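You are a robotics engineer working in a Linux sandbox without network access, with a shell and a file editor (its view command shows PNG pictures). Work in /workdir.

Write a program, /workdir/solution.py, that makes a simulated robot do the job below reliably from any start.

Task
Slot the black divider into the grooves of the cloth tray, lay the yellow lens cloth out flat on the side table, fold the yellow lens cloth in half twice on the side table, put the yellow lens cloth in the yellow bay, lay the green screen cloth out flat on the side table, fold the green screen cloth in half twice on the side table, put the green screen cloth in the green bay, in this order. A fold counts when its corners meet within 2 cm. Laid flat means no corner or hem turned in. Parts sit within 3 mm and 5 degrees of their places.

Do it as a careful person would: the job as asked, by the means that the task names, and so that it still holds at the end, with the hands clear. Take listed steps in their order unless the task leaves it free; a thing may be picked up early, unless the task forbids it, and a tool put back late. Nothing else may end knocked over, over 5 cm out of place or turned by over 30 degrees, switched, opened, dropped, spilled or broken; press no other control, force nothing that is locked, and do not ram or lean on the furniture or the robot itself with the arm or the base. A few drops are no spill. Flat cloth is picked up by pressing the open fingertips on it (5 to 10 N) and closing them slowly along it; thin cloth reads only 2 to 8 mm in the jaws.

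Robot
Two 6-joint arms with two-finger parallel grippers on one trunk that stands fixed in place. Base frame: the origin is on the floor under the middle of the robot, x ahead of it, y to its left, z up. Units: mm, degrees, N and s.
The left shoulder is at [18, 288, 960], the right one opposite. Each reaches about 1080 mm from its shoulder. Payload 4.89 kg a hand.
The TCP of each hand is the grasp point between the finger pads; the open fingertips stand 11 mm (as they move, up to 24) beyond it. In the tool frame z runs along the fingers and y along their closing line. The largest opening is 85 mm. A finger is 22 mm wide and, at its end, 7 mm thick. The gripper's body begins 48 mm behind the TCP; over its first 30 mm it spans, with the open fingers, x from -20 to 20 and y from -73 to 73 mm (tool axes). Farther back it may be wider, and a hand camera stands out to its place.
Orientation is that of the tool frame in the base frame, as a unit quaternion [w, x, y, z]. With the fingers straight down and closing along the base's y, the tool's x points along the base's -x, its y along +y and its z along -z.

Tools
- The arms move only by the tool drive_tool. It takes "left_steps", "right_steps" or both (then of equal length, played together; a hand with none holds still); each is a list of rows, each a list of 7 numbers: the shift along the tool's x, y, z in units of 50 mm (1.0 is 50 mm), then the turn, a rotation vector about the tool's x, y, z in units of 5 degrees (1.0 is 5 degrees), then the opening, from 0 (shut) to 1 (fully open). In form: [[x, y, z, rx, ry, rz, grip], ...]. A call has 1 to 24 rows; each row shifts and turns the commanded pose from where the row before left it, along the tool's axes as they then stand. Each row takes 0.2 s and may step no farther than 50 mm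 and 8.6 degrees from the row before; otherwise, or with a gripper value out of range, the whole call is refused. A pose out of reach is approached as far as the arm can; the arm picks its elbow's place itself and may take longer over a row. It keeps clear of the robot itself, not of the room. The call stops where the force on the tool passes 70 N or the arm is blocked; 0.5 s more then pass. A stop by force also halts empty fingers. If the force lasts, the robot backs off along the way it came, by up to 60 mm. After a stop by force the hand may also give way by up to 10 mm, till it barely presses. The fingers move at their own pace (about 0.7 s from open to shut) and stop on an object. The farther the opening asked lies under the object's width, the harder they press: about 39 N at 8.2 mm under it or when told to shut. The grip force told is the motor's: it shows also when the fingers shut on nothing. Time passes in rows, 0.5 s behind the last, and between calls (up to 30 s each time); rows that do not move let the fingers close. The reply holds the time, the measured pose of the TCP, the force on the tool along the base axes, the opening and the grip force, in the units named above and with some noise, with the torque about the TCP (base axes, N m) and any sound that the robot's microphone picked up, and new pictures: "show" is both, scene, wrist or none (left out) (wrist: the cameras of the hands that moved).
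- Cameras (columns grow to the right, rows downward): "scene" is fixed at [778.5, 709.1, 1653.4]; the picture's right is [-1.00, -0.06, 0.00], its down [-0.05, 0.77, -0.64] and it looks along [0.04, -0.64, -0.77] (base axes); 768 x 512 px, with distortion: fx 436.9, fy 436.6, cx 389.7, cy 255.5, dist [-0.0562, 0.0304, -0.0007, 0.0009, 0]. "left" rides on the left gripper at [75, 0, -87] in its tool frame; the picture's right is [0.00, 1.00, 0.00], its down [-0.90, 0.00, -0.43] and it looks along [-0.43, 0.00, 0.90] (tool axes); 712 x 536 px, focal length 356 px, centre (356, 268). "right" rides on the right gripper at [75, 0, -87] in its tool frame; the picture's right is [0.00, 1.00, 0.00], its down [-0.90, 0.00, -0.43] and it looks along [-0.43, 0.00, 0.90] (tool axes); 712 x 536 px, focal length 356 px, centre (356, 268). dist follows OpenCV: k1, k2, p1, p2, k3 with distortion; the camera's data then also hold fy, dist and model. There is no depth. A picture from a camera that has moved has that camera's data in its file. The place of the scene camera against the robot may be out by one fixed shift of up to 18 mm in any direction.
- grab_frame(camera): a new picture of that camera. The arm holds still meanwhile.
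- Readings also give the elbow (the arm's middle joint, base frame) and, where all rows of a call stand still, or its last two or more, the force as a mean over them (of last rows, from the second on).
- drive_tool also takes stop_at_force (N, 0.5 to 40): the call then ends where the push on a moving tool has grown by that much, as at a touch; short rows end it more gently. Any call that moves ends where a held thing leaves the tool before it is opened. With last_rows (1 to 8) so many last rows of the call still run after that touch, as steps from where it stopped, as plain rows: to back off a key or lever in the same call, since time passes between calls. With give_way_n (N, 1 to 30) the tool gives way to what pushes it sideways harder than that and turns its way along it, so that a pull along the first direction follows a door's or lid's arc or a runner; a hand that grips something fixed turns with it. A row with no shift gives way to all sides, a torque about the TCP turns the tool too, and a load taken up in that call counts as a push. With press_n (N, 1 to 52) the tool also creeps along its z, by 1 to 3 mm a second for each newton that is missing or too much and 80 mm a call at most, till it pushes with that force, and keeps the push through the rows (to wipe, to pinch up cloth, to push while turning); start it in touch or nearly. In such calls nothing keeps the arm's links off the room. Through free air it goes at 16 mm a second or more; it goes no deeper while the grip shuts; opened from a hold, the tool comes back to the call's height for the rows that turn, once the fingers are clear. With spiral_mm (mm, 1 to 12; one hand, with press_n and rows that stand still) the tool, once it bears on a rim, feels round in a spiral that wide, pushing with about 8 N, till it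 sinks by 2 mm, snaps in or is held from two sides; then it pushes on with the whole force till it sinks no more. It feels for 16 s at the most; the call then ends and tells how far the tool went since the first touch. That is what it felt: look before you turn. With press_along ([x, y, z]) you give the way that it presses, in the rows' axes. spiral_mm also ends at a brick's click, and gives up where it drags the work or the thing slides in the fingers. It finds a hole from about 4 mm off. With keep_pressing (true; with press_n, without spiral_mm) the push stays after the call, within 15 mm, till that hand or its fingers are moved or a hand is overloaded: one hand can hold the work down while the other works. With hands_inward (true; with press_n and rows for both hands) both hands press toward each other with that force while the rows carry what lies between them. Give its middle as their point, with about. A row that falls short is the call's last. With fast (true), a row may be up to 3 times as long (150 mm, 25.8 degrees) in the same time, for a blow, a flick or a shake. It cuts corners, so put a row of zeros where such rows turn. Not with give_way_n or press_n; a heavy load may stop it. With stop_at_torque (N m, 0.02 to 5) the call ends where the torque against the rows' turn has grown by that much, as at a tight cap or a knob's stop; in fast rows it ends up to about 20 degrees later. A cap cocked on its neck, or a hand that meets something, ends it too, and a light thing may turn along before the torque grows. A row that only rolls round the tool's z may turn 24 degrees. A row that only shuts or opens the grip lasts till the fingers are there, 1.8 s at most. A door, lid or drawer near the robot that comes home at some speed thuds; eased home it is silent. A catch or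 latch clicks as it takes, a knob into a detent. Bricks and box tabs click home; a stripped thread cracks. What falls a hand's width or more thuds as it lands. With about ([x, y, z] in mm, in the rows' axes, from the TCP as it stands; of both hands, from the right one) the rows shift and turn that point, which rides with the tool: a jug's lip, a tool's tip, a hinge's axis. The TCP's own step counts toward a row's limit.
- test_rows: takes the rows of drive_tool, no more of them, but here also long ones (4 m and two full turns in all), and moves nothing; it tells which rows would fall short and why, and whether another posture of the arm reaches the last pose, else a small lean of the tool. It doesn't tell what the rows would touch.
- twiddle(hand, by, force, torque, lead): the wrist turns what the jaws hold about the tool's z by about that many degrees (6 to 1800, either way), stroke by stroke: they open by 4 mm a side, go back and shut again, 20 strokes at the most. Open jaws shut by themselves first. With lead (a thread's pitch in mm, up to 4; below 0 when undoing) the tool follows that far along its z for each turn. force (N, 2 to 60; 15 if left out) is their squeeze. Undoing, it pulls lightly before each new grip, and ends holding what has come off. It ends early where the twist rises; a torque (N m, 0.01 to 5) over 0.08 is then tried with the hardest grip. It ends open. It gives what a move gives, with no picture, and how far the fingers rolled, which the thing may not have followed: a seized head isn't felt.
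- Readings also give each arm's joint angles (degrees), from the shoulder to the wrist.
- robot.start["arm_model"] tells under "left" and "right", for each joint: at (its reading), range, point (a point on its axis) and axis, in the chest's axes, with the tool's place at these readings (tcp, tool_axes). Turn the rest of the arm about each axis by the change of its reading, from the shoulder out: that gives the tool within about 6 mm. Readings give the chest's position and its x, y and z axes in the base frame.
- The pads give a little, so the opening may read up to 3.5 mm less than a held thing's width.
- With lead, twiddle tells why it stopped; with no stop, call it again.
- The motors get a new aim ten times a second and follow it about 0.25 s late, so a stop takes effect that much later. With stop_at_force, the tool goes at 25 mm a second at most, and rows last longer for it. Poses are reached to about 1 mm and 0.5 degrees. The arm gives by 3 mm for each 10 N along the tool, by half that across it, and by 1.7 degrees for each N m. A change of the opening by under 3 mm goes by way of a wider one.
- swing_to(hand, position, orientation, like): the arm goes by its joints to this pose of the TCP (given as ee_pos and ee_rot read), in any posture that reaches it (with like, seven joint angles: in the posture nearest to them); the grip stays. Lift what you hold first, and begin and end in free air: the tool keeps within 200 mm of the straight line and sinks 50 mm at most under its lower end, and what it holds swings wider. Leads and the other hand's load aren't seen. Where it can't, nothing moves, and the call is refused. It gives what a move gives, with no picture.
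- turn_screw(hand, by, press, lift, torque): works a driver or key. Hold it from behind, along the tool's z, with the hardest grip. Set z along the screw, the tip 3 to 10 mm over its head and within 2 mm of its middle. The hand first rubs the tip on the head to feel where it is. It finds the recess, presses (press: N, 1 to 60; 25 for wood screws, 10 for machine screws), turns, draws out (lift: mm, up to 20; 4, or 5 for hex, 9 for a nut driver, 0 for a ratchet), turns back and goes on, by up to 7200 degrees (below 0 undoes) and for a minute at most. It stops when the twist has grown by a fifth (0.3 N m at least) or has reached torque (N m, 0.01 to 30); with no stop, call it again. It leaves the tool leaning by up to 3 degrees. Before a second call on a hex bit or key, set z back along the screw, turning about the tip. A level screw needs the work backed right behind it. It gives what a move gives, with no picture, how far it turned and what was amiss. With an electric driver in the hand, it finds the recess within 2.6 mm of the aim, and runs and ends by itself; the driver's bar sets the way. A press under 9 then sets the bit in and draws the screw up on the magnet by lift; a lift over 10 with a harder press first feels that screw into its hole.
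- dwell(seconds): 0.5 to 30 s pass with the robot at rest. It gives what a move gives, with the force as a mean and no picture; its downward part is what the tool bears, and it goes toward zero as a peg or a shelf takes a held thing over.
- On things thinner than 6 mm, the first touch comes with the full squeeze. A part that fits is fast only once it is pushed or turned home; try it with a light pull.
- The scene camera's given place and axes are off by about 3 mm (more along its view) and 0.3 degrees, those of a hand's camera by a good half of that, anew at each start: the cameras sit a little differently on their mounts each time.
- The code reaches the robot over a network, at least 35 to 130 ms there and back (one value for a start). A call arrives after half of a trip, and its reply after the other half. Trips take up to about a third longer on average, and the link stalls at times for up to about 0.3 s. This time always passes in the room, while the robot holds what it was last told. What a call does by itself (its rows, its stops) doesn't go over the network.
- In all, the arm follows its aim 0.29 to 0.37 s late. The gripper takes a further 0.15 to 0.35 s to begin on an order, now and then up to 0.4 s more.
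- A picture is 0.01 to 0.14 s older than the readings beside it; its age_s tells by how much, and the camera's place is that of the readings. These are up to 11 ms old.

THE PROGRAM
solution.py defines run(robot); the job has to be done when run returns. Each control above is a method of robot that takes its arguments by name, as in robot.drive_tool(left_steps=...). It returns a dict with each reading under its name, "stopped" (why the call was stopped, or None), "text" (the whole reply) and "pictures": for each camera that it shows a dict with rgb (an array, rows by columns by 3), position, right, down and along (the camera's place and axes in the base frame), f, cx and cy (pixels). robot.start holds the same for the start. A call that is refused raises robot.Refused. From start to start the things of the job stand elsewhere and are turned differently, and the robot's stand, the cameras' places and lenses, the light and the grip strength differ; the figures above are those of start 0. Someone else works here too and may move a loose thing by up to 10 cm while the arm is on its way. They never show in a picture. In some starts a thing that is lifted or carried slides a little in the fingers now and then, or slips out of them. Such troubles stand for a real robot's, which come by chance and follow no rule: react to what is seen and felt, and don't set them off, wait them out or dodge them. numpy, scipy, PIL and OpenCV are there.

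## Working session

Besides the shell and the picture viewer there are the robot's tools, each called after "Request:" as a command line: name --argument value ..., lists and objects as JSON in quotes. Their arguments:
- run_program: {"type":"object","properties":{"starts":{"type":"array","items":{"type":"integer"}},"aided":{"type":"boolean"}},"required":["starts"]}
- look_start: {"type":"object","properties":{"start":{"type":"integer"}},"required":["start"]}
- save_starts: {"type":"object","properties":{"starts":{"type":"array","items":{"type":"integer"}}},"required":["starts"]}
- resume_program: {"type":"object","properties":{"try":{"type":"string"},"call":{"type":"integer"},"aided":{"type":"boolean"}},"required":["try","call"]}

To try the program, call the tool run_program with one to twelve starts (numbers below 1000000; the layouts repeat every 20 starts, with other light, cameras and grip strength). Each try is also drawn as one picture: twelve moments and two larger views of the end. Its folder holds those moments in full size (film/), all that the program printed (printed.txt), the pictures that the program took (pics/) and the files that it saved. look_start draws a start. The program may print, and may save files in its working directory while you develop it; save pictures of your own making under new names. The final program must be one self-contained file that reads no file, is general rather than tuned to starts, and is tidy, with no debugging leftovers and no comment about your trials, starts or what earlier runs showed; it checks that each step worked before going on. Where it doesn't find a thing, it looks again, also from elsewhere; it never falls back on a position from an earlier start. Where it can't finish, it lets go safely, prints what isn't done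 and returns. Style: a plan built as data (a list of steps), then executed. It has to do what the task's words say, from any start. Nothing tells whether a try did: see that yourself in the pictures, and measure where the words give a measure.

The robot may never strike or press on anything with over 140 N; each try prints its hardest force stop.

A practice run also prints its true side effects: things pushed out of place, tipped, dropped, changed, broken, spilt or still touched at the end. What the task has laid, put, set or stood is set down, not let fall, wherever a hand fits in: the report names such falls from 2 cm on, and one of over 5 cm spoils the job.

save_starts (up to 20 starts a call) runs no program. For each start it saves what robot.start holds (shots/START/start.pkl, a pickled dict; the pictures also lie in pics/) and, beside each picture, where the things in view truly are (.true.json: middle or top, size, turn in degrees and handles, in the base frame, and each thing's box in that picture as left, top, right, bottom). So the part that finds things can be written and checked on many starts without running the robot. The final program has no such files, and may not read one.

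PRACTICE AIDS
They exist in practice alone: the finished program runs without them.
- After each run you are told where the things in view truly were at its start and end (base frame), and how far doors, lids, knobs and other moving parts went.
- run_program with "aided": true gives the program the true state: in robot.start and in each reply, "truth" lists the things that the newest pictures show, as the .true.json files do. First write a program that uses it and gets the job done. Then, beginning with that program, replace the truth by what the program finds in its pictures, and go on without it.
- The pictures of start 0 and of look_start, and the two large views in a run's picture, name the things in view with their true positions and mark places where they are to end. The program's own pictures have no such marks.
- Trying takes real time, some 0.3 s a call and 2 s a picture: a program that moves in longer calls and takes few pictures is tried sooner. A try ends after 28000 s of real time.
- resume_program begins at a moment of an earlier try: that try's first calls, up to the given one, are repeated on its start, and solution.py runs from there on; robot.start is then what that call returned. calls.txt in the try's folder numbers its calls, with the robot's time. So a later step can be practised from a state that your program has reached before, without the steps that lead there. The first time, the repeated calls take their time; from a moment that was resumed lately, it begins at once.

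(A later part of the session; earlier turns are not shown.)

```bash
cd /workdir; ls; ls runs | tail -20; cat dev/core.py; cat dev/dbg.py
```

```text
dev
pics
runs
shots
solution.py
start0
002_start0
003_start0
004_start0
005_start0
005_start1
006_start1
006_start21
006_start42
006_start62
007_start100
007_start101
007_start102
007_start103
007_start104
007_start105
007_start106
007_start107
import numpy as np
import cv2
from scipy.spatial.transform import Rotation

HANDS = ("left", "right")
SIDE = {"left": 1.0, "right": -1.0}
OTHER = {"left": "right", "right": "left"}
UP = np.array([0.0, 0.0, 1.0])
FULL_GAP = 85.0
TIP = 24.0
TABLE = 740.0

def unit(v):
    v = np.asarray(v, float)
    return v / max(np.linalg.norm(v), 1e-9)

def heading(v):
    return float(np.degrees(np.arctan2(v[1], v[0])))

def toward(angle):
    return np.array([np.cos(np.radians(angle)), np.sin(np.radians(angle))])

def wrap(angle, period=360.0):
    return (angle + period / 2) % period - period / 2

def across(v):
    return np.array([-v[1], v[0]])

def tool_axes(yaw, lean=(0.0, 0.0)):
    """Fingers down, turned by yaw; lean is the fingertips' outward slant, a level vector in degrees."""
    slant = Rotation.from_rotvec([lean[1], -lean[0], 0.0], degrees=True)
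    return (slant * Rotation.from_euler("z", yaw, degrees=True)).as_matrix() @ np.diag([-1.0, 1.0, -1.0])

class Arms:
    def __init__(self, robot):
        self.robot = robot
        self.now = dict(robot.start)
        self.aim = {h: self.measured(h) for h in HANDS}
        self.grip = {h: (0.0 if self.now[h + "_gripper_force"] > 5 else min(self.gap(h), FULL_GAP)) for h in HANDS}
        self.base = {"left": np.array([60, 420, 960.]), "right": np.array([60, -420, 960.])}

    def measured(self, hand):
        w, x, y, z = self.now[hand + "_ee_rot"]
        return np.array(self.now[hand + "_ee_pos"], float), Rotation.from_quat([x, y, z, w]).as_matrix()

    def gap(self, hand):
        return self.now[hand + "_finger_gap"]

    def tip(self, hand):
        p, axes = self.measured(hand)
        return p + TIP * axes[:, 2]

    def yaw(self, hand):
        axes = self.measured(hand)[1]
        slant = Rotation.align_vectors([-UP], [axes[:, 2]])[0].as_matrix()
        return heading(-(slant @ axes)[:, 0])

    def span(self, hand, p, axes):
        wrist = p - 242.0 * axes[:, 2] - self.base[hand]
        bearing = heading(wrist) + SIDE[hand] * np.degrees(np.arcsin(134.0 / np.hypot(*wrist[:2])))
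        out = np.append(toward(bearing), 0.0)
        link = unit(np.cross(axes[:, 2], np.cross(UP, out)))
        link *= np.sign(link @ out)
        wrist = wrist - 100.0 * link
        return float(np.hypot(wrist @ out, wrist[2]))

    def pose(self, hand, tip, yaw, level_jaws=False, lean=(0., 0.)):
        """The most upright reachable pose with the fingertips at tip."""
        tip = np.asarray(tip, float)
        way = unit((tip - self.base[hand])[:2])
        if level_jaws:
            way = toward(yaw) * np.sign(toward(yaw) @ way)
        for slant in np.arange(0.0, 46.0, 1.0):
            axes = tool_axes(yaw, way * slant + lean)
            p = tip - TIP * axes[:, 2]
            if self.span(hand, p, axes) < 800.0:
                return p, axes
        return None

    def call(self, name, **arguments):
        reply = getattr(self.robot, name)(**arguments)
        self.now.update(reply)
        return reply

    def drive(self, rows, **options):
        count = max(len(steps) for steps in rows.values())
        show = options.pop("show", "none")
        for first in range(0, count, 24):
            reply = self.call("drive_tool", show=show if first + 24 >= count else "none", **options,
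                              **{h + "_steps": steps[first:first + 24] for h, steps in rows.items()})
            if reply["stopped"]:
                break
        for hand, steps in rows.items():
            self.grip[hand] = steps[-1][6] * FULL_GAP
        return reply

    def move(self, *stages, step=40.0, turn=8.0, rest=0, gaps=None, **options):
        """Each stage maps hands to poses; the hands pass through the stages together and ease into the last."""
        hands = [h for h in HANDS if any(h in stage for stage in stages)]
        at = {h: self.measured(h) for h in hands}
        grip = {h: (gaps or {}).get(h, self.grip[h]) / FULL_GAP for h in hands}
        rows = {h: [] for h in hands}
        for stage in stages:
            goal = {h: stage.get(h, at[h]) for h in hands}
            turns = {h: Rotation.from_matrix(at[h][1].T @ goal[h][1]).as_rotvec(degrees=True) for h in hands}
            length = max(np.linalg.norm(goal[h][0] - at[h][0]) for h in hands)
            count = int(np.ceil(max(length / step, max(np.linalg.norm(t) for t in turns.values()) / turn, 0.01)))
            shares = [1.0] * count + ([0.3] if stage is stages[-1] and length / count > 12 else [])
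            for h in hands:
                axes = at[h][1]
                for share in np.array(shares) / sum(shares):
                    shift = axes.T @ (goal[h][0] - at[h][0]) * share
                    rows[h].append([float(v) for v in (*shift / 50, *turns[h] * share / 5, grip[h])])
                    axes = axes @ Rotation.from_rotvec(turns[h] * share, degrees=True).as_matrix()
            at = goal
        self.aim.update(at)
        return self.drive({h: rows[h] + [[0.0] * 6 + [grip[h]]] * rest for h in hands}, **options)

    def fingers(self, gaps, **options):
        return self.drive({h: [[0.0] * 6 + [float(g) / FULL_GAP] for g in np.atleast_1d(gap)] for h, gap in gaps.items()}, **options)

    def picture(self, camera):
        return self.call("grab_frame", camera=camera)["pictures"][camera]

ORIGIN = np.array([540.0, -600.0])
SHAPE = (600, 1120)
GRID = np.stack(np.meshgrid(np.arange(SHAPE[0]), np.arange(SHAPE[1]), indexing="ij"), -1) + ORIGIN

def project(picture, points):
    offset = np.asarray(points, float) - picture["position"]
    depth = np.maximum(offset @ picture["along"], 1.0)
    x, y = offset @ picture["right"] / depth, offset @ picture["down"] / depth
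    if "dist" in picture:
        k1, k2, p1, p2, k3 = picture["dist"]
        r2 = x * x + y * y
        k = 1 + k1 * r2 + k2 * r2 ** 2 + k3 * r2 ** 3
        x, y = x * k + 2 * p1 * x * y + p2 * (r2 + 2 * x * x), y * k + p1 * (r2 + 2 * y * y) + 2 * p2 * x * y
    return np.stack([picture["f"] * x + picture["cx"], picture.get("fy", picture["f"]) * y + picture["cy"]], -1)

def top_view(picture, height):
    pixels = project(picture, np.dstack([GRID, np.full(SHAPE, height)])).astype(np.float32)
    return cv2.remap(picture["rgb"], pixels[..., 0], pixels[..., 1], cv2.INTER_LINEAR)

COLOURS = {"yellow": (36, 64, 0.54, 0.15), "green": (95, 170, 0.25, 0.08), "blue": (200, 245, 0.35, 0.1)}

def colour_mask(rgb, colour):
    h, s, v = cv2.split(cv2.cvtColor(cv2.GaussianBlur(rgb, (0, 0), 0.8).astype(np.float32) / 255, cv2.COLOR_RGB2HSV))
    low, high, vivid, bright = COLOURS[colour]
    return ((h > low) & (h < high) & (s > vivid) & (v > bright)).astype(np.uint8)

def outline(mask):
    """The largest region's border, counter-clockwise, a point every millimetre."""
    contours = cv2.findContours(mask, cv2.RETR_EXTERNAL, cv2.CHAIN_APPROX_NONE)[0]
    if not contours:
        return None
    points = max(contours, key=cv2.contourArea)[:, 0, ::-1] + ORIGIN
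    if len(points) < 100:
        return None
    if cv2.contourArea(points.astype(np.float32), True) < 0:
        points = points[::-1]
    points = (np.roll(points, 1, 0) + 2 * points + np.roll(points, -1, 0)) / 4
    closed = np.vstack([points, points[:1]])
    length = np.append(0, np.cumsum(np.linalg.norm(np.diff(closed, axis=0), axis=1)))
    return np.stack([np.interp(np.arange(0, length[-1], 1.0), length, closed[:, k]) for k in (0, 1)], 1)

def tips(border):
    found = []
    def angles(k):
        a, b = np.roll(border, k, 0) - border, np.roll(border, -k, 0) - border
        return np.degrees(np.arctan2(b[:, 0] * a[:, 1] - b[:, 1] * a[:, 0], (a * b).sum(1))) % 360
    near, far = angles(7), angles(20)
    both = (near + far) / 2
    n = len(border)
    for i in np.argsort(both):
        if both[i] > 135:
            break
        if all(min((i - t["index"]) % n, (t["index"] - i) % n) > 18 for t in found):
            a, b = unit(border[(i - 20) % n] - border[i]), unit(border[(i + 20) % n] - border[i])
            found.append(dict(index=i, at=border[i], out=-unit(a + b), near=near[i], far=far[i], hems=(a, b)))
    return found

import os, time, sys, pickle
START=int(os.getcwd().split('start')[-1].split('_')[0]) if 'start' in os.getcwd() else -1
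import builtins
_LOG=open('log.txt','a',buffering=1) if START>=0 else sys.stdout
def print(*a,**k): builtins.print(*a,file=_LOG)
def say(*a): print(*a)
_T0=time.time(); _N=[0]
_call=Arms.call
def _dcall(self,name,**k):
    t=time.time(); r=_call(self,name,**k); _N[0]+=name!='grab_frame'
    s='#%d %s %.1fs clk %.1f'%(_N[0],name[:5],time.time()-t,r.get('clock',0))
    for h in HANDS:
        if h+'_steps' in k:
            e=np.linalg.norm(np.array(r[h+'_ee_pos'])-self.aim[h][0])
            s+=' %s[%d] %s e%.0f F%s g%.1f'%(h[0].upper(),len(k[h+'_steps']),np.round(r[h+'_ee_pos']).astype(int).tolist(),e,r[h+'_force'],r[h+'_finger_gap'])
    if r.get('stopped'): s+=' STOP '+str(r['stopped'])[11:60]
    lines=[l for l in r['text'].split('\n') if not any(l.startswith(p) for p in('clock','left_','right_','chest','left joints','right joints','stopped in'))]
    if lines: s+=' || '+' '.join(lines)[:200]
    if name!='grab_frame': print(s)
    return r
Arms.call=_dcall
_K=[0]
def dsave(name,rgb,border=None,marks=(),box=((560,1060),(-400,300)),text=''):
    im=np.ascontiguousarray(rgb[:,:,::-1]).copy()
    px=lambda p:(int(round(p[1]-ORIGIN[1])),int(round(p[0]-ORIGIN[0])))
    if border is not None:
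        for p in border[::4]: cv2.circle(im,px(p),0,(0,0,255),-1)
    for p,d,c in marks:
        cv2.circle(im,px(p),4,c,1)
        if d is not None: cv2.line(im,px(p),px(p+d*18),c,1)
    (x0,x1),(y0,y1)=box
    im=im[int(x0-ORIGIN[0]):int(x1-ORIGIN[0]),int(y0-ORIGIN[1]):int(y1-ORIGIN[1])][::-1,::-1].copy()
    cv2.putText(im,text,(4,im.shape[0]-8),0,0.55,(0,0,0),3); cv2.putText(im,text,(4,im.shape[0]-8),0,0.55,(255,255,255),1)
    _K[0]+=1; cv2.imwrite('d%02d_%s_%d.png'%(_K[0],name,START),im)
def dpic(name,pic):
    _K[0]+=1; cv2.imwrite('d%02d_%s_%d.png'%(_K[0],name,START),pic['rgb'][:,:,::-1])
def dtruth(arms,key):
    for o in arms.now.get('truth') or []:
        if key in o['name']: print('   T',o['name'],o.get('centre'),o.get('corners'),o.get('top_z'))
```

```bash
cd /workdir; cat dev/exp2.py; cat dev/grid.py; ls runs/007_start100
```

```text
class Lost(Exception): pass
YC=-38; XN=630
SIZE={'yellow':250,'green':260}
def hold(arms,xyz,yaws): 
    r={h:arms.pose(h,xyz[h],yaws[h]) for h in xyz}
    if any(v is None for v in r.values()): raise Lost('reach')
    return r
def yaw_for(n,want): return want+wrap(heading(n)-90-want,180)
def shape(arms,pics,colour,name):
    views=[top_view(p,TABLE+1) for p in pics]; m=np.min([colour_mask(v,colour) for v in views],0); m[GRID[...,1]<-375]=0
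    b=outline(m)
    if b is None: raise Lost('unseen')
    t=tips(b); side=np.sqrt(cv2.contourArea(b.astype('f4')))
    dsave(name,np.mean(views,0).astype('u1'),b,[(k['at'],k['out'],(255,0,0)) for k in t],text='side %.0f'%side)
    print('  view',name,'side %.0f'%side,[(np.round(k['at']).astype(int).tolist(),int(k['near']),int(k['far'])) for k in t]); dtruth(arms,colour+(' l' if colour=='yellow' else ' s'))
    return b,t,side
def look(arms,colour,name,c=(755,YC)):
    P={h:arms.pose(h,[min(c[0]-15,760),c[1]+SIDE[h]*125,TABLE+340],0) for h in HANDS}
    r=arms.move(P,show='wrist',gaps={h:60 for h in HANDS})
    return shape(arms,[r['pictures'][h] for h in HANDS],colour,name)
def carry(arms,hands,*st,**k):
    r=arms.move(*st,**k)
    if any(arms.gap(h)<0.6 for h in hands) or (r['stopped'] and 'left the tool' in r['stopped']): raise Lost('slip %s'%[(h,arms.gap(h)) for h in hands])
    return r
def pinch(arms,spots,op=36,bite=6,force=7,tag=''):
    poses={}
    for h,(q,n,yaw) in spots.items():
        c=q+n*(bite-op/2)
        poses[h]=[arms.pose(h,[*c,TABLE+z],yaw,True) for z in (70,4)]
        if any(p is None for p in poses[h]): raise Lost('reach')
    arms.move({h:p[0] for h,p in poses.items()},{h:p[1] for h,p in poses.items()},gaps={h:op for h in spots})
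    arms.fingers({h:[op]*3 for h in spots},press_n=force)
    r=arms.fingers({h:[op*.7,op*.4,op*.15,0] for h in spots},press_n=force,show='wrist')
    for h in r['pictures']: dpic('pinch'+h[0]+tag,r['pictures'][h])
    g0={h:arms.gap(h) for h in spots}
    arms.move({h:(arms.measured(h)[0]+[0,0,35],arms.measured(h)[1]) for h in spots},step=10)
    say('PINCH',tag,[(h[0],g0[h],arms.gap(h)) for h in spots])
    if any(arms.gap(h)<0.6 for h in spots): raise Lost('missed')
def stretch_lay(arms,L,xfar=None,yaws=None,known=None):
    t={h:arms.tip(h) for h in HANDS}; d=max(np.linalg.norm((t['left']-t['right']))-15,150); d=min(d,L-55) if known is None else known
    rot=wrap(90-heading(t['left']-t['right']))
    if yaws is None: yaws={h:arms.yaw(h)+rot for h in HANDS}; yaws={h:90+180*np.clip(round((y-90)/180),-1,0) for h,y in yaws.items()}
    yc=YC
    at=lambda x,z,d:hold(arms,{h:[x,yc+SIDE[h]*d/2,TABLE+z] for h in HANDS},yaws)
    carry(arms,HANDS,at(690,L+30,d),step=30)
    if known is None:
        r=carry(arms,HANDS,at(690,L+30,1.45*L),step=2.5,stop_at_force=2.0)
        t={h:arms.tip(h) for h in HANDS}; d=np.linalg.norm(t['left']-t['right']); say('  taut at %.0f'%d)
        d-=4; yc=min(yc,90-d/2)
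    if xfar is None: xfar=XN+L-18 if d<L else 830
    carry(arms,HANDS,at(590,L+30,d),at(590,110,d),at(xfar-70,35,d),at(xfar,5,d),step=22)
    return d
def leave(arms,hands,sweep=(0,0),op=30):
    arms.fingers({h:[op] for h in hands})
    st=[{h:(arms.measured(h)[0]+[sweep[0],SIDE[h]*sweep[1],z],arms.measured(h)[1]) for h in hands} for z in (2,70)]
    arms.move(*st,step=15)
def cornerness(k): return abs(k['far']-90)+0.7*max(0,k['near']-105)
def pair(b,t,L):
    best=None
    for i,p in enumerate(t):
        for q in t[:i]:
            d=np.linalg.norm(p['at']-q['at']); u=unit(q['at']-p['at'])
            cost=cornerness(p)+cornerness(q)+abs(d-L)+(p['at'][0]+q['at'][0]-1300)*0.03
            if abs(d-L)<0.12*L and max(cornerness(p),cornerness(q))<30 and max(h@u for h in p['hems'])>0.9 and max(-h@u for h in q['hems'])>0.9 and abs(u[1])>0.5 and max(p['at'][0],q['at'][0])<850 and (best is None or cost<best[0]): best=(cost,p,q)
    if best: return dict(zip(HANDS,sorted(best[1:],key=lambda k:-k['at'][1])))
def open_up(arms,colour,t,b,op,bite):
    L=SIZE[colour]
    def free(k): return cornerness(k)+max(0,k['at'][0]-830)*0.15+(100 if k['at'][1]>95 else 0)+(100 if k['at'][1]<-340 else 0)+np.random.rand()*8
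    k=min(t,key=free); h='left' if k['at'][1]>-90 else 'right'; o=OTHER[h]; s=SIDE[h]
    arms.move({o:arms.pose(o,[640,SIDE[o]*330+YC,TABLE+280],0)})
    pinch(arms,{h:(k['at'],k['out'],yaw_for(k['out'],0))},op,bite,tag='heap')
    H=1.42*L-25; y0=-130 if h=='left' else 70
    P=lambda x,y,z:{h:arms.pose(h,[x,y,TABLE+z],0)}
    carry(arms,[h],{h:arms.pose(h,[*arms.tip(h)[:2],TABLE+150],arms.yaw(h))},P(750,y0,H+30),step=30,rest=2)
    carry(arms,[h],P(750,y0+s*30,H-35),P(750,y0+s*150,H-90),P(750,y0+s*(H-30),110),step=20)
    r=arms.move({o:arms.pose(o,[740,y0+s*10,TABLE+260],0)},show='wrist')
    b,t,_=shape(arms,[r['pictures'][o]],colour,'drag')
    A=arms.tip(h)[:2]; i=np.argmax(np.linalg.norm(b-A,axis=1)); N=len(b)
    far=[k for k in t if np.linalg.norm(k['at']-b[i])<25]
    q,n=(far[0]['at'],far[0]['out']) if far else (b[i],unit(b[i]-A))
    pinch(arms,{o:(q,n,yaw_for(n,0))},op,bite,tag='tip')
    d=stretch_lay(arms,L)
    if d>L-15:
        leave(arms,[o]); r=arms.move({o:arms.pose(o,[740,YC+SIDE[o]*80,TABLE+280],0)},show='wrist')
        b,t,_=shape(arms,[r['pictures'][o]],colour,'lay1')
        k=min(t,key=lambda k:k['at'][0]+cornerness(k))
        pinch(arms,{o:(k['at'],k['out'],yaw_for(k['out'],-SIDE[o]*45))},op,bite,tag='apex')
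        stretch_lay(arms,L)
    leave(arms,HANDS,(20,0))
VAR=[('bis',36,6),('bis',50,8),('hem',36,6),('hem',50,-8),('bis',55,-8),('side',40,6),('hem',50,10),('bis',30,4)]
def relay(arms,P,L,var,sweep):
    kind,op,bite=var; u=unit(P['left']['at']-P['right']['at']); spots={}
    for h,k in P.items():
        n=across(u)*np.sign(across(u)@k['out'])
        if kind=='bis': spots[h]=(k['at'],k['out'],yaw_for(k['out'],-SIDE[h]*45))
        if kind=='hem': spots[h]=(k['at']-SIDE[h]*u*13,n,yaw_for(n,-SIDE[h]*90))
        if kind=='side': spots[h]=(k['at']-n*13,SIDE[h]*u,yaw_for(u,0))
    pinch(arms,spots,op,bite,tag='%s%d_%d'%var)
    stretch_lay(arms,L,yaws={h:-SIDE[h]*90 for h in HANDS})
    leave(arms,HANDS,sweep)
def find(arms,name):
    for o in arms.now.get('truth') or []:
        if o['name']==name: return o
def prelude(arms,colour):
    st=find(arms,'divider stand') or find(arms,'black divider'); x,y,_=st['centre']; yaw=st['yaw']
    arms.move({'left':arms.pose('left',[x,y,860],yaw,True)},{'left':arms.pose('left',[x,y,743],yaw,True)},gaps={'left':68}); arms.fingers({'left':[30]})
    arms.move({'left':arms.pose('left',[x,y,820],yaw,True)},{'left':arms.pose('left',[650,330,820],-90)},{'left':arms.pose('left',[650,330,744],-90)},step=30); arms.fingers({'left':[68]})
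    arms.move({'left':arms.pose('left',[650,330,900],-90)})
    if colour=='green':
        arms.move({'left':arms.pose('left',[870,20,850],-30,True)},{'left':arms.pose('left',[870,20,750],-30,True)},gaps={'left':85})
        arms.fingers({'left':[0]}); arms.move(hold(arms,{'left':[850,20,950]},{'left':-30}),hold(arms,{'left':[850,380,950]},{'left':0}),hold(arms,{'left':[850,380,790]},{'left':0})); arms.fingers({'left':[85]})
        arms.move(hold(arms,{'left':[700,300,1000]},{'left':0}))
def run(robot):
    arms=Arms(robot); v=START-100; np.random.seed(START)
    colour='yellow' if v%2==0 else 'green'; L=SIZE[colour]; prelude(arms,colour); nv=v
    c=(800,0) if colour=='yellow' else (800,-200)
    while time.time()-_T0<1000:
        try:
            b,t,side=look(arms,colour,'look',c); c=(755,YC)
            P=pair(b,t,L)
            if P: 
                sweep=(20,0) if nv%3==0 else ((0,0) if nv%3==1 else (15,15)); say('RELAY',VAR[nv%8],sweep,'side before %.0f'%side); nv+=1; relay(arms,P,L,VAR[(nv-1)%8],sweep)
            else: open_up(arms,colour,t,b,*[(36,6),(50,8),(44,4),(60,6)][v//2%4])
        except Lost as e:
            say('LOST',e)
            t={h:arms.tip(h) for h in HANDS}; held=[h for h in HANDS if 0.6<arms.gap(h)<15]
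            if len(held)==1:
                h=held[0]; arms.move({OTHER[h]:arms.pose(OTHER[h],[640,-SIDE[h]*330+YC,TABLE+280],0)},gaps={OTHER[h]:60})
                if t[h][2]>TABLE+60: arms.move({h:arms.pose(h,[700,t[h][1],TABLE+330],arms.yaw(h))},{h:arms.pose(h,[760,YC-SIDE[h]*60,TABLE+330],arms.yaw(h))},{h:arms.pose(h,[760,YC+SIDE[h]*90,TABLE+25],arms.yaw(h))},step=30)
            leave(arms,HANDS)
    look(arms,colour,'end')
    say('real',time.time()-_T0)
import sys,cv2,numpy as np,os
# grid.py out cols scale files...
out,cols,sc=sys.argv[1],int(sys.argv[2]),float(sys.argv[3]); ims=[]
for f in sys.argv[4:]:
    im=cv2.imread(f)
    if im is None: continue
    im=cv2.resize(im,None,fx=sc,fy=sc,interpolation=cv2.INTER_AREA if sc<1 else cv2.INTER_CUBIC)
    cv2.putText(im,os.path.basename(f)[:-4],(4,16),0,0.5,(0,0,0),3);cv2.putText(im,os.path.basename(f)[:-4],(4,16),0,0.5,(255,255,255),1); ims.append(im)
H=max(i.shape[0] for i in ims);W=max(i.shape[1] for i in ims)
rows=(len(ims)+cols-1)//cols; G=np.zeros((rows*H,cols*W,3),np.uint8)
for k,im in enumerate(ims): G[k//cols*H:k//cols*H+im.shape[0],k%cols*W:k%cols*W+im.shape[1]]=im
cv2.imwrite(out,G)
calls.txt
d01_look_100.png
d02_pinchlheap_100.png
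d03_drag_100.png
d04_pinchrtip_100.png
d05_look_100.png
d06_pinchrbis36_6_100.png
d07_pinchlbis36_6_100.png
d08_look_100.png
d09_pinchrheap_100.png
d10_look_100.png
d11_pinchlheap_100.png
d12_drag_100.png
d13_pinchrtip_100.png
d14_lay1_100.png
d15_pinchrapex_100.png
d16_look_100.png
d17_pinchrheap_100.png
d18_look_100.png
d19_pinchrheap_100.png
d20_drag_100.png
d21_pinchltip_100.png
d22_look_100.png
d23_pinchlheap_100.png
d24_drag_100.png
d25_pinchrtip_100.png
d26_lay1_100.png
d27_pinchrapex_100.png
d28_end_100.png
film
film.png
log.txt
pics
printed.txt
solution.py
```

```bash
cd /workdir; python dev/grid.py dev/g.png 4 0.6 $(ls runs/007_start100/d*.png | grep -v pinch) $(ls runs/007_start101/d*.png | grep -v pinch | head -9); grep -v '^#' runs/007_start100/log.txt | grep -v '   T' | cut -c1-200
```

```text
  view look side 122 [([976, 50], 104, 86), ([799, -40], 108, 94), ([804, 69], 120, 109), ([838, -44], 142, 92)]
PINCH heap [('l', 2.1, 2.1)]
  view drag side 176 [([802, 275], 66, 59), ([807, -104], 120, 94), ([739, 248], 132, 133)]
PINCH tip [('r', 0.0, 0.0)]
LOST missed
  view look side 132 [([812, -154], 95, 93), ([768, 88], 110, 101), ([696, 9], 116, 118), ([796, 26], 130, 132)]
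RELAY ('bis', 36, 6) (20, 0) side before 132
PINCH bis36_6 [('l', 2.0, 2.0), ('r', 5.3, 0.2)]
LOST missed
  view look side 137 [([816, -166], 122, 89), ([694, 6], 118, 103), ([745, 90], 133, 114)]
PINCH heap [('r', 0.0, 0.0)]
LOST missed
  view look side 137 [([697, -7], 114, 97), ([821, -179], 131, 86), ([754, 79], 135, 112)]
PINCH heap [('l', 4.5, 2.6)]
  view drag side 199 [([833, 285], 65, 63), ([847, 108], 91, 92), ([727, -33], 115, 102), ([626, 55], 121, 107), ([820, 52], 116, 118)]
PINCH tip [('r', 2.3, 2.3)]
  taut at 278
  view lay1 side 142 [([836, 88], 76, 97), ([736, -93], 102, 97), ([877, -113], 106, 102), ([737, -12], 111, 101), ([904, -70], 126, 126), ([886, -47], 135, 127)]
PINCH apex [('r', 2.4, 2.4)]
  taut at 211
  view look side 231 [([876, -154], 87, 85), ([690, 115], 104, 101), ([905, 10], 128, 130), ([654, -122], 147, 121)]
PINCH heap [('r', 1.0, 0.0)]
LOST missed
  view look side 231 [([892, -160], 115, 102), ([694, 96], 116, 107), ([900, -124], 128, 126), ([888, 57], 113, 146), ([665, -138], 147, 121)]
PINCH heap [('r', 1.9, 1.6)]
  view drag side 193 [([799, -326], 71, 63), ([718, 64], 106, 102), ([820, -52], 132, 125), ([742, -301], 130, 135)]
PINCH tip [('l', 1.6, 1.6)]
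LOST slip [('left', 0.0), ('right', 1.6)]
  view look side 133 [([730, 86], 116, 101), ([773, -145], 131, 105), ([714, -54], 129, 115), ([805, -121], 121, 137), ([787, 82], 141, 121)]
PINCH heap [('l', 4.5, 2.5)]
  view drag side 155 [([826, 280], 64, 57), ([735, -78], 120, 97), ([751, 249], 124, 124), ([710, -26], 145, 115), ([721, 60], 126, 136)]
PINCH tip [('r', 2.1, 2.1)]
  taut at 263
  view lay1 side 162 [([819, 107], 46, 19), ([857, 99], 71, 53), ([821, -181], 106, 102), ([692, 6], 114, 102), ([844, -171], 133, 118)]
PINCH apex [('r', 2.6, 2.6)]
  taut at 155
  view end side 213 [([686, -117], 111, 97), ([880, -137], 108, 109), ([730, 106], 115, 111), ([902, -98], 110, 126), ([914, 36], 118, 141), ([904, 85], 140, 126), ([912, 62], 127, 140)]
real 1187.157668352127
```

View /workdir/dev/g.png

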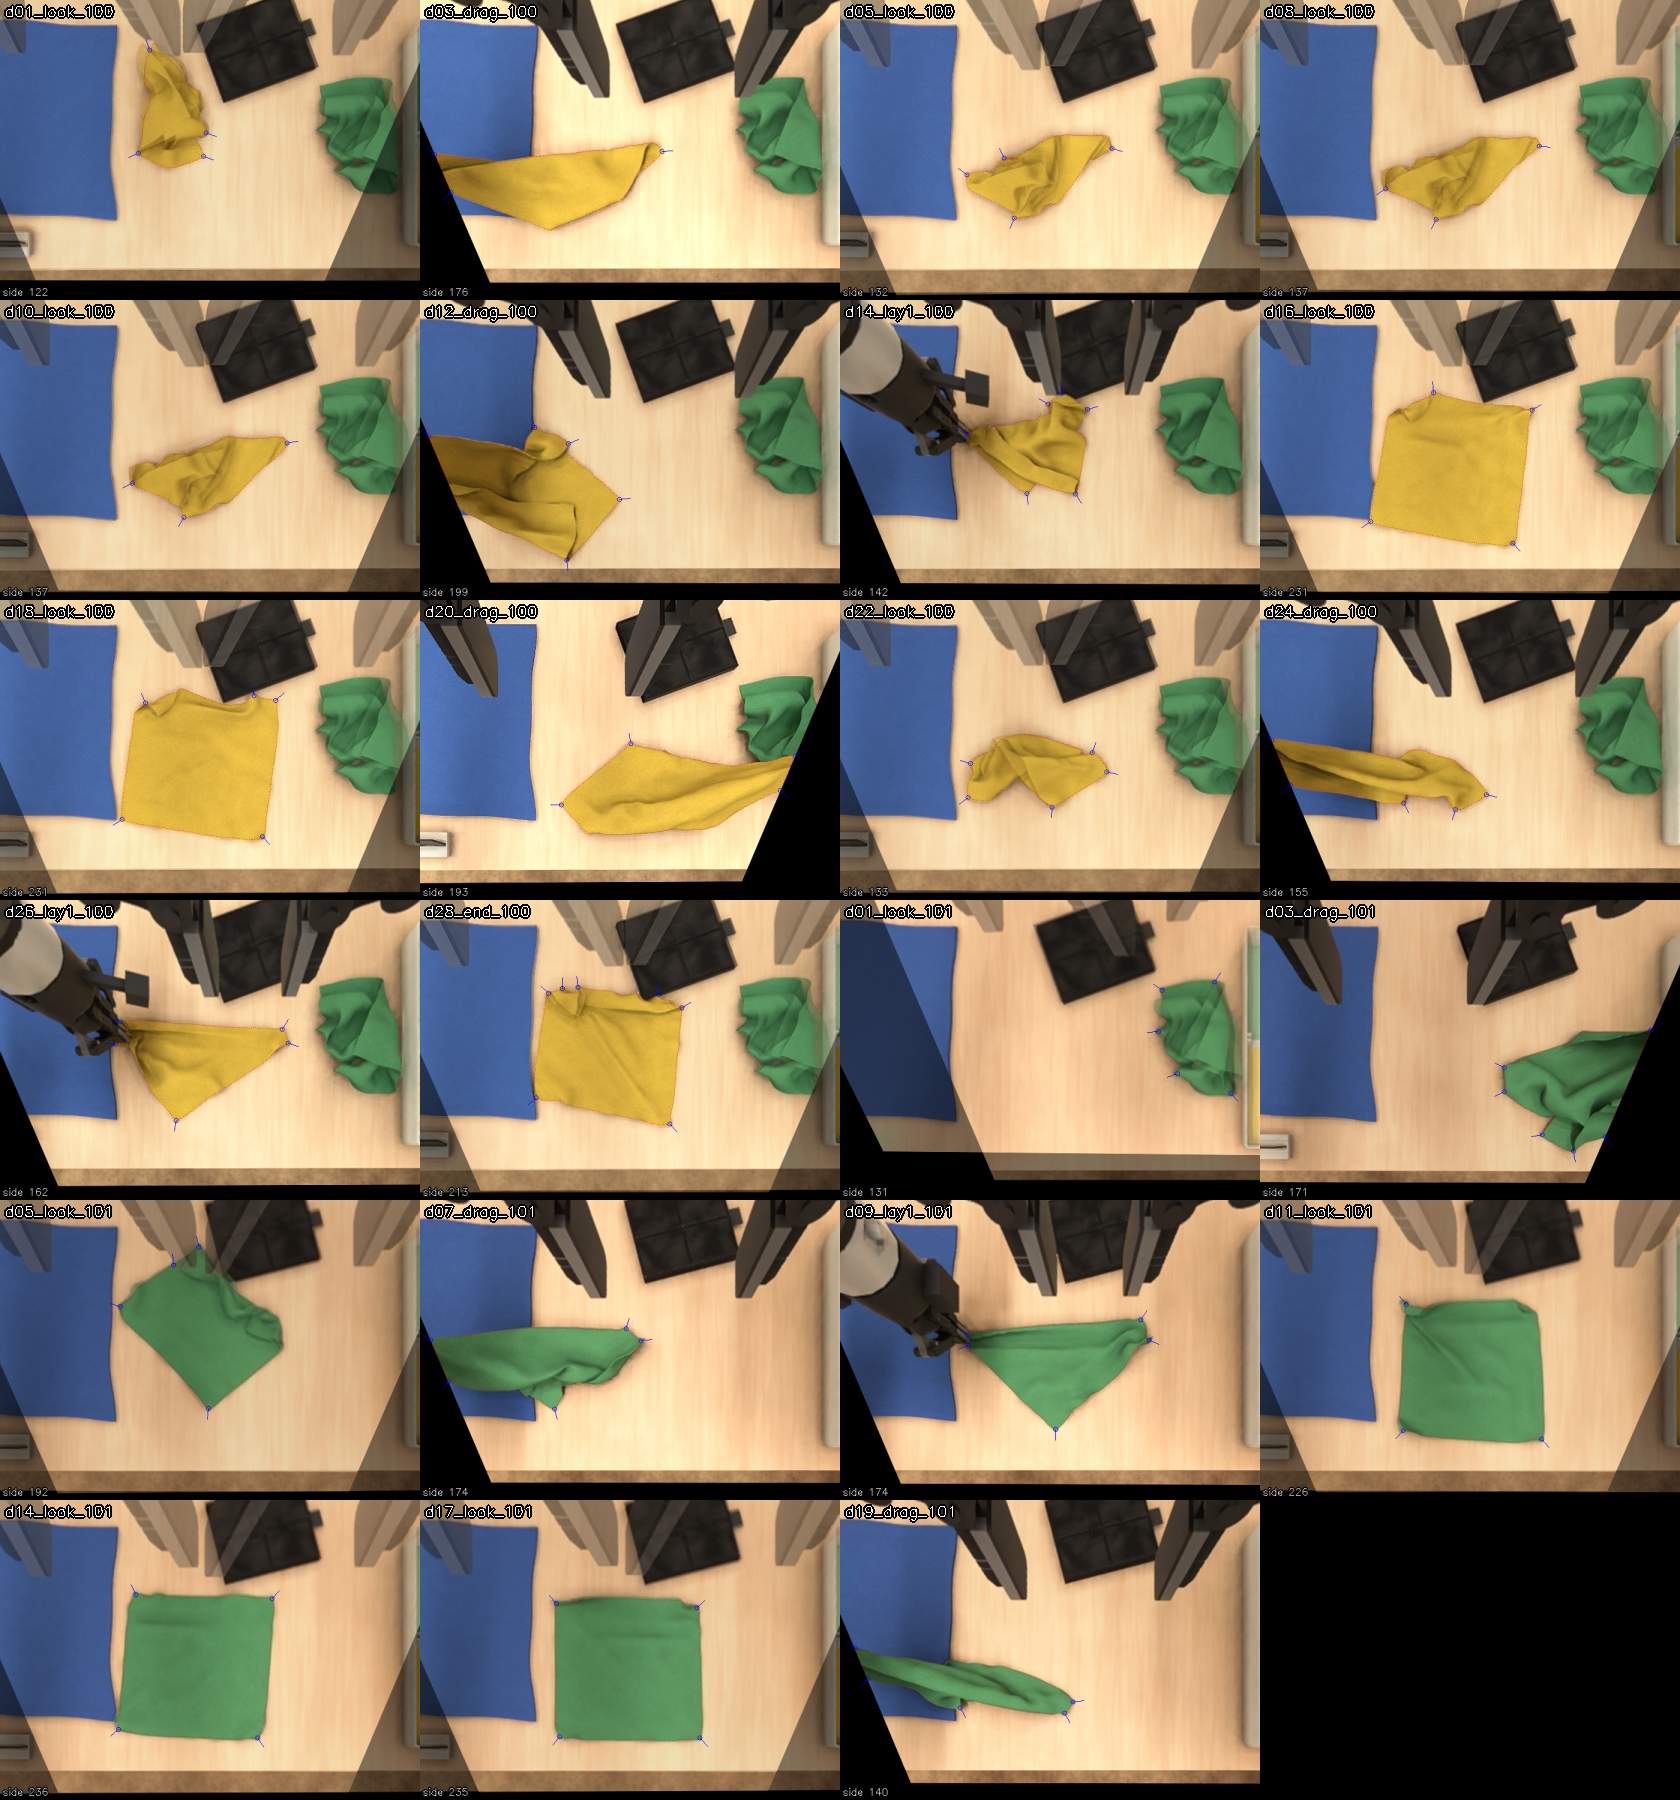

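```bash
cd /workdir; python dev/grid.py dev/g.png 6 0.42 $(ls runs/007_start10[2-4]/d*.png | grep -v pinch); python dev/grid.py dev/g2.png 6 0.42 $(ls runs/007_start10[5-7]/d*.png | grep -v pinch)
```

```text
(no output)
```

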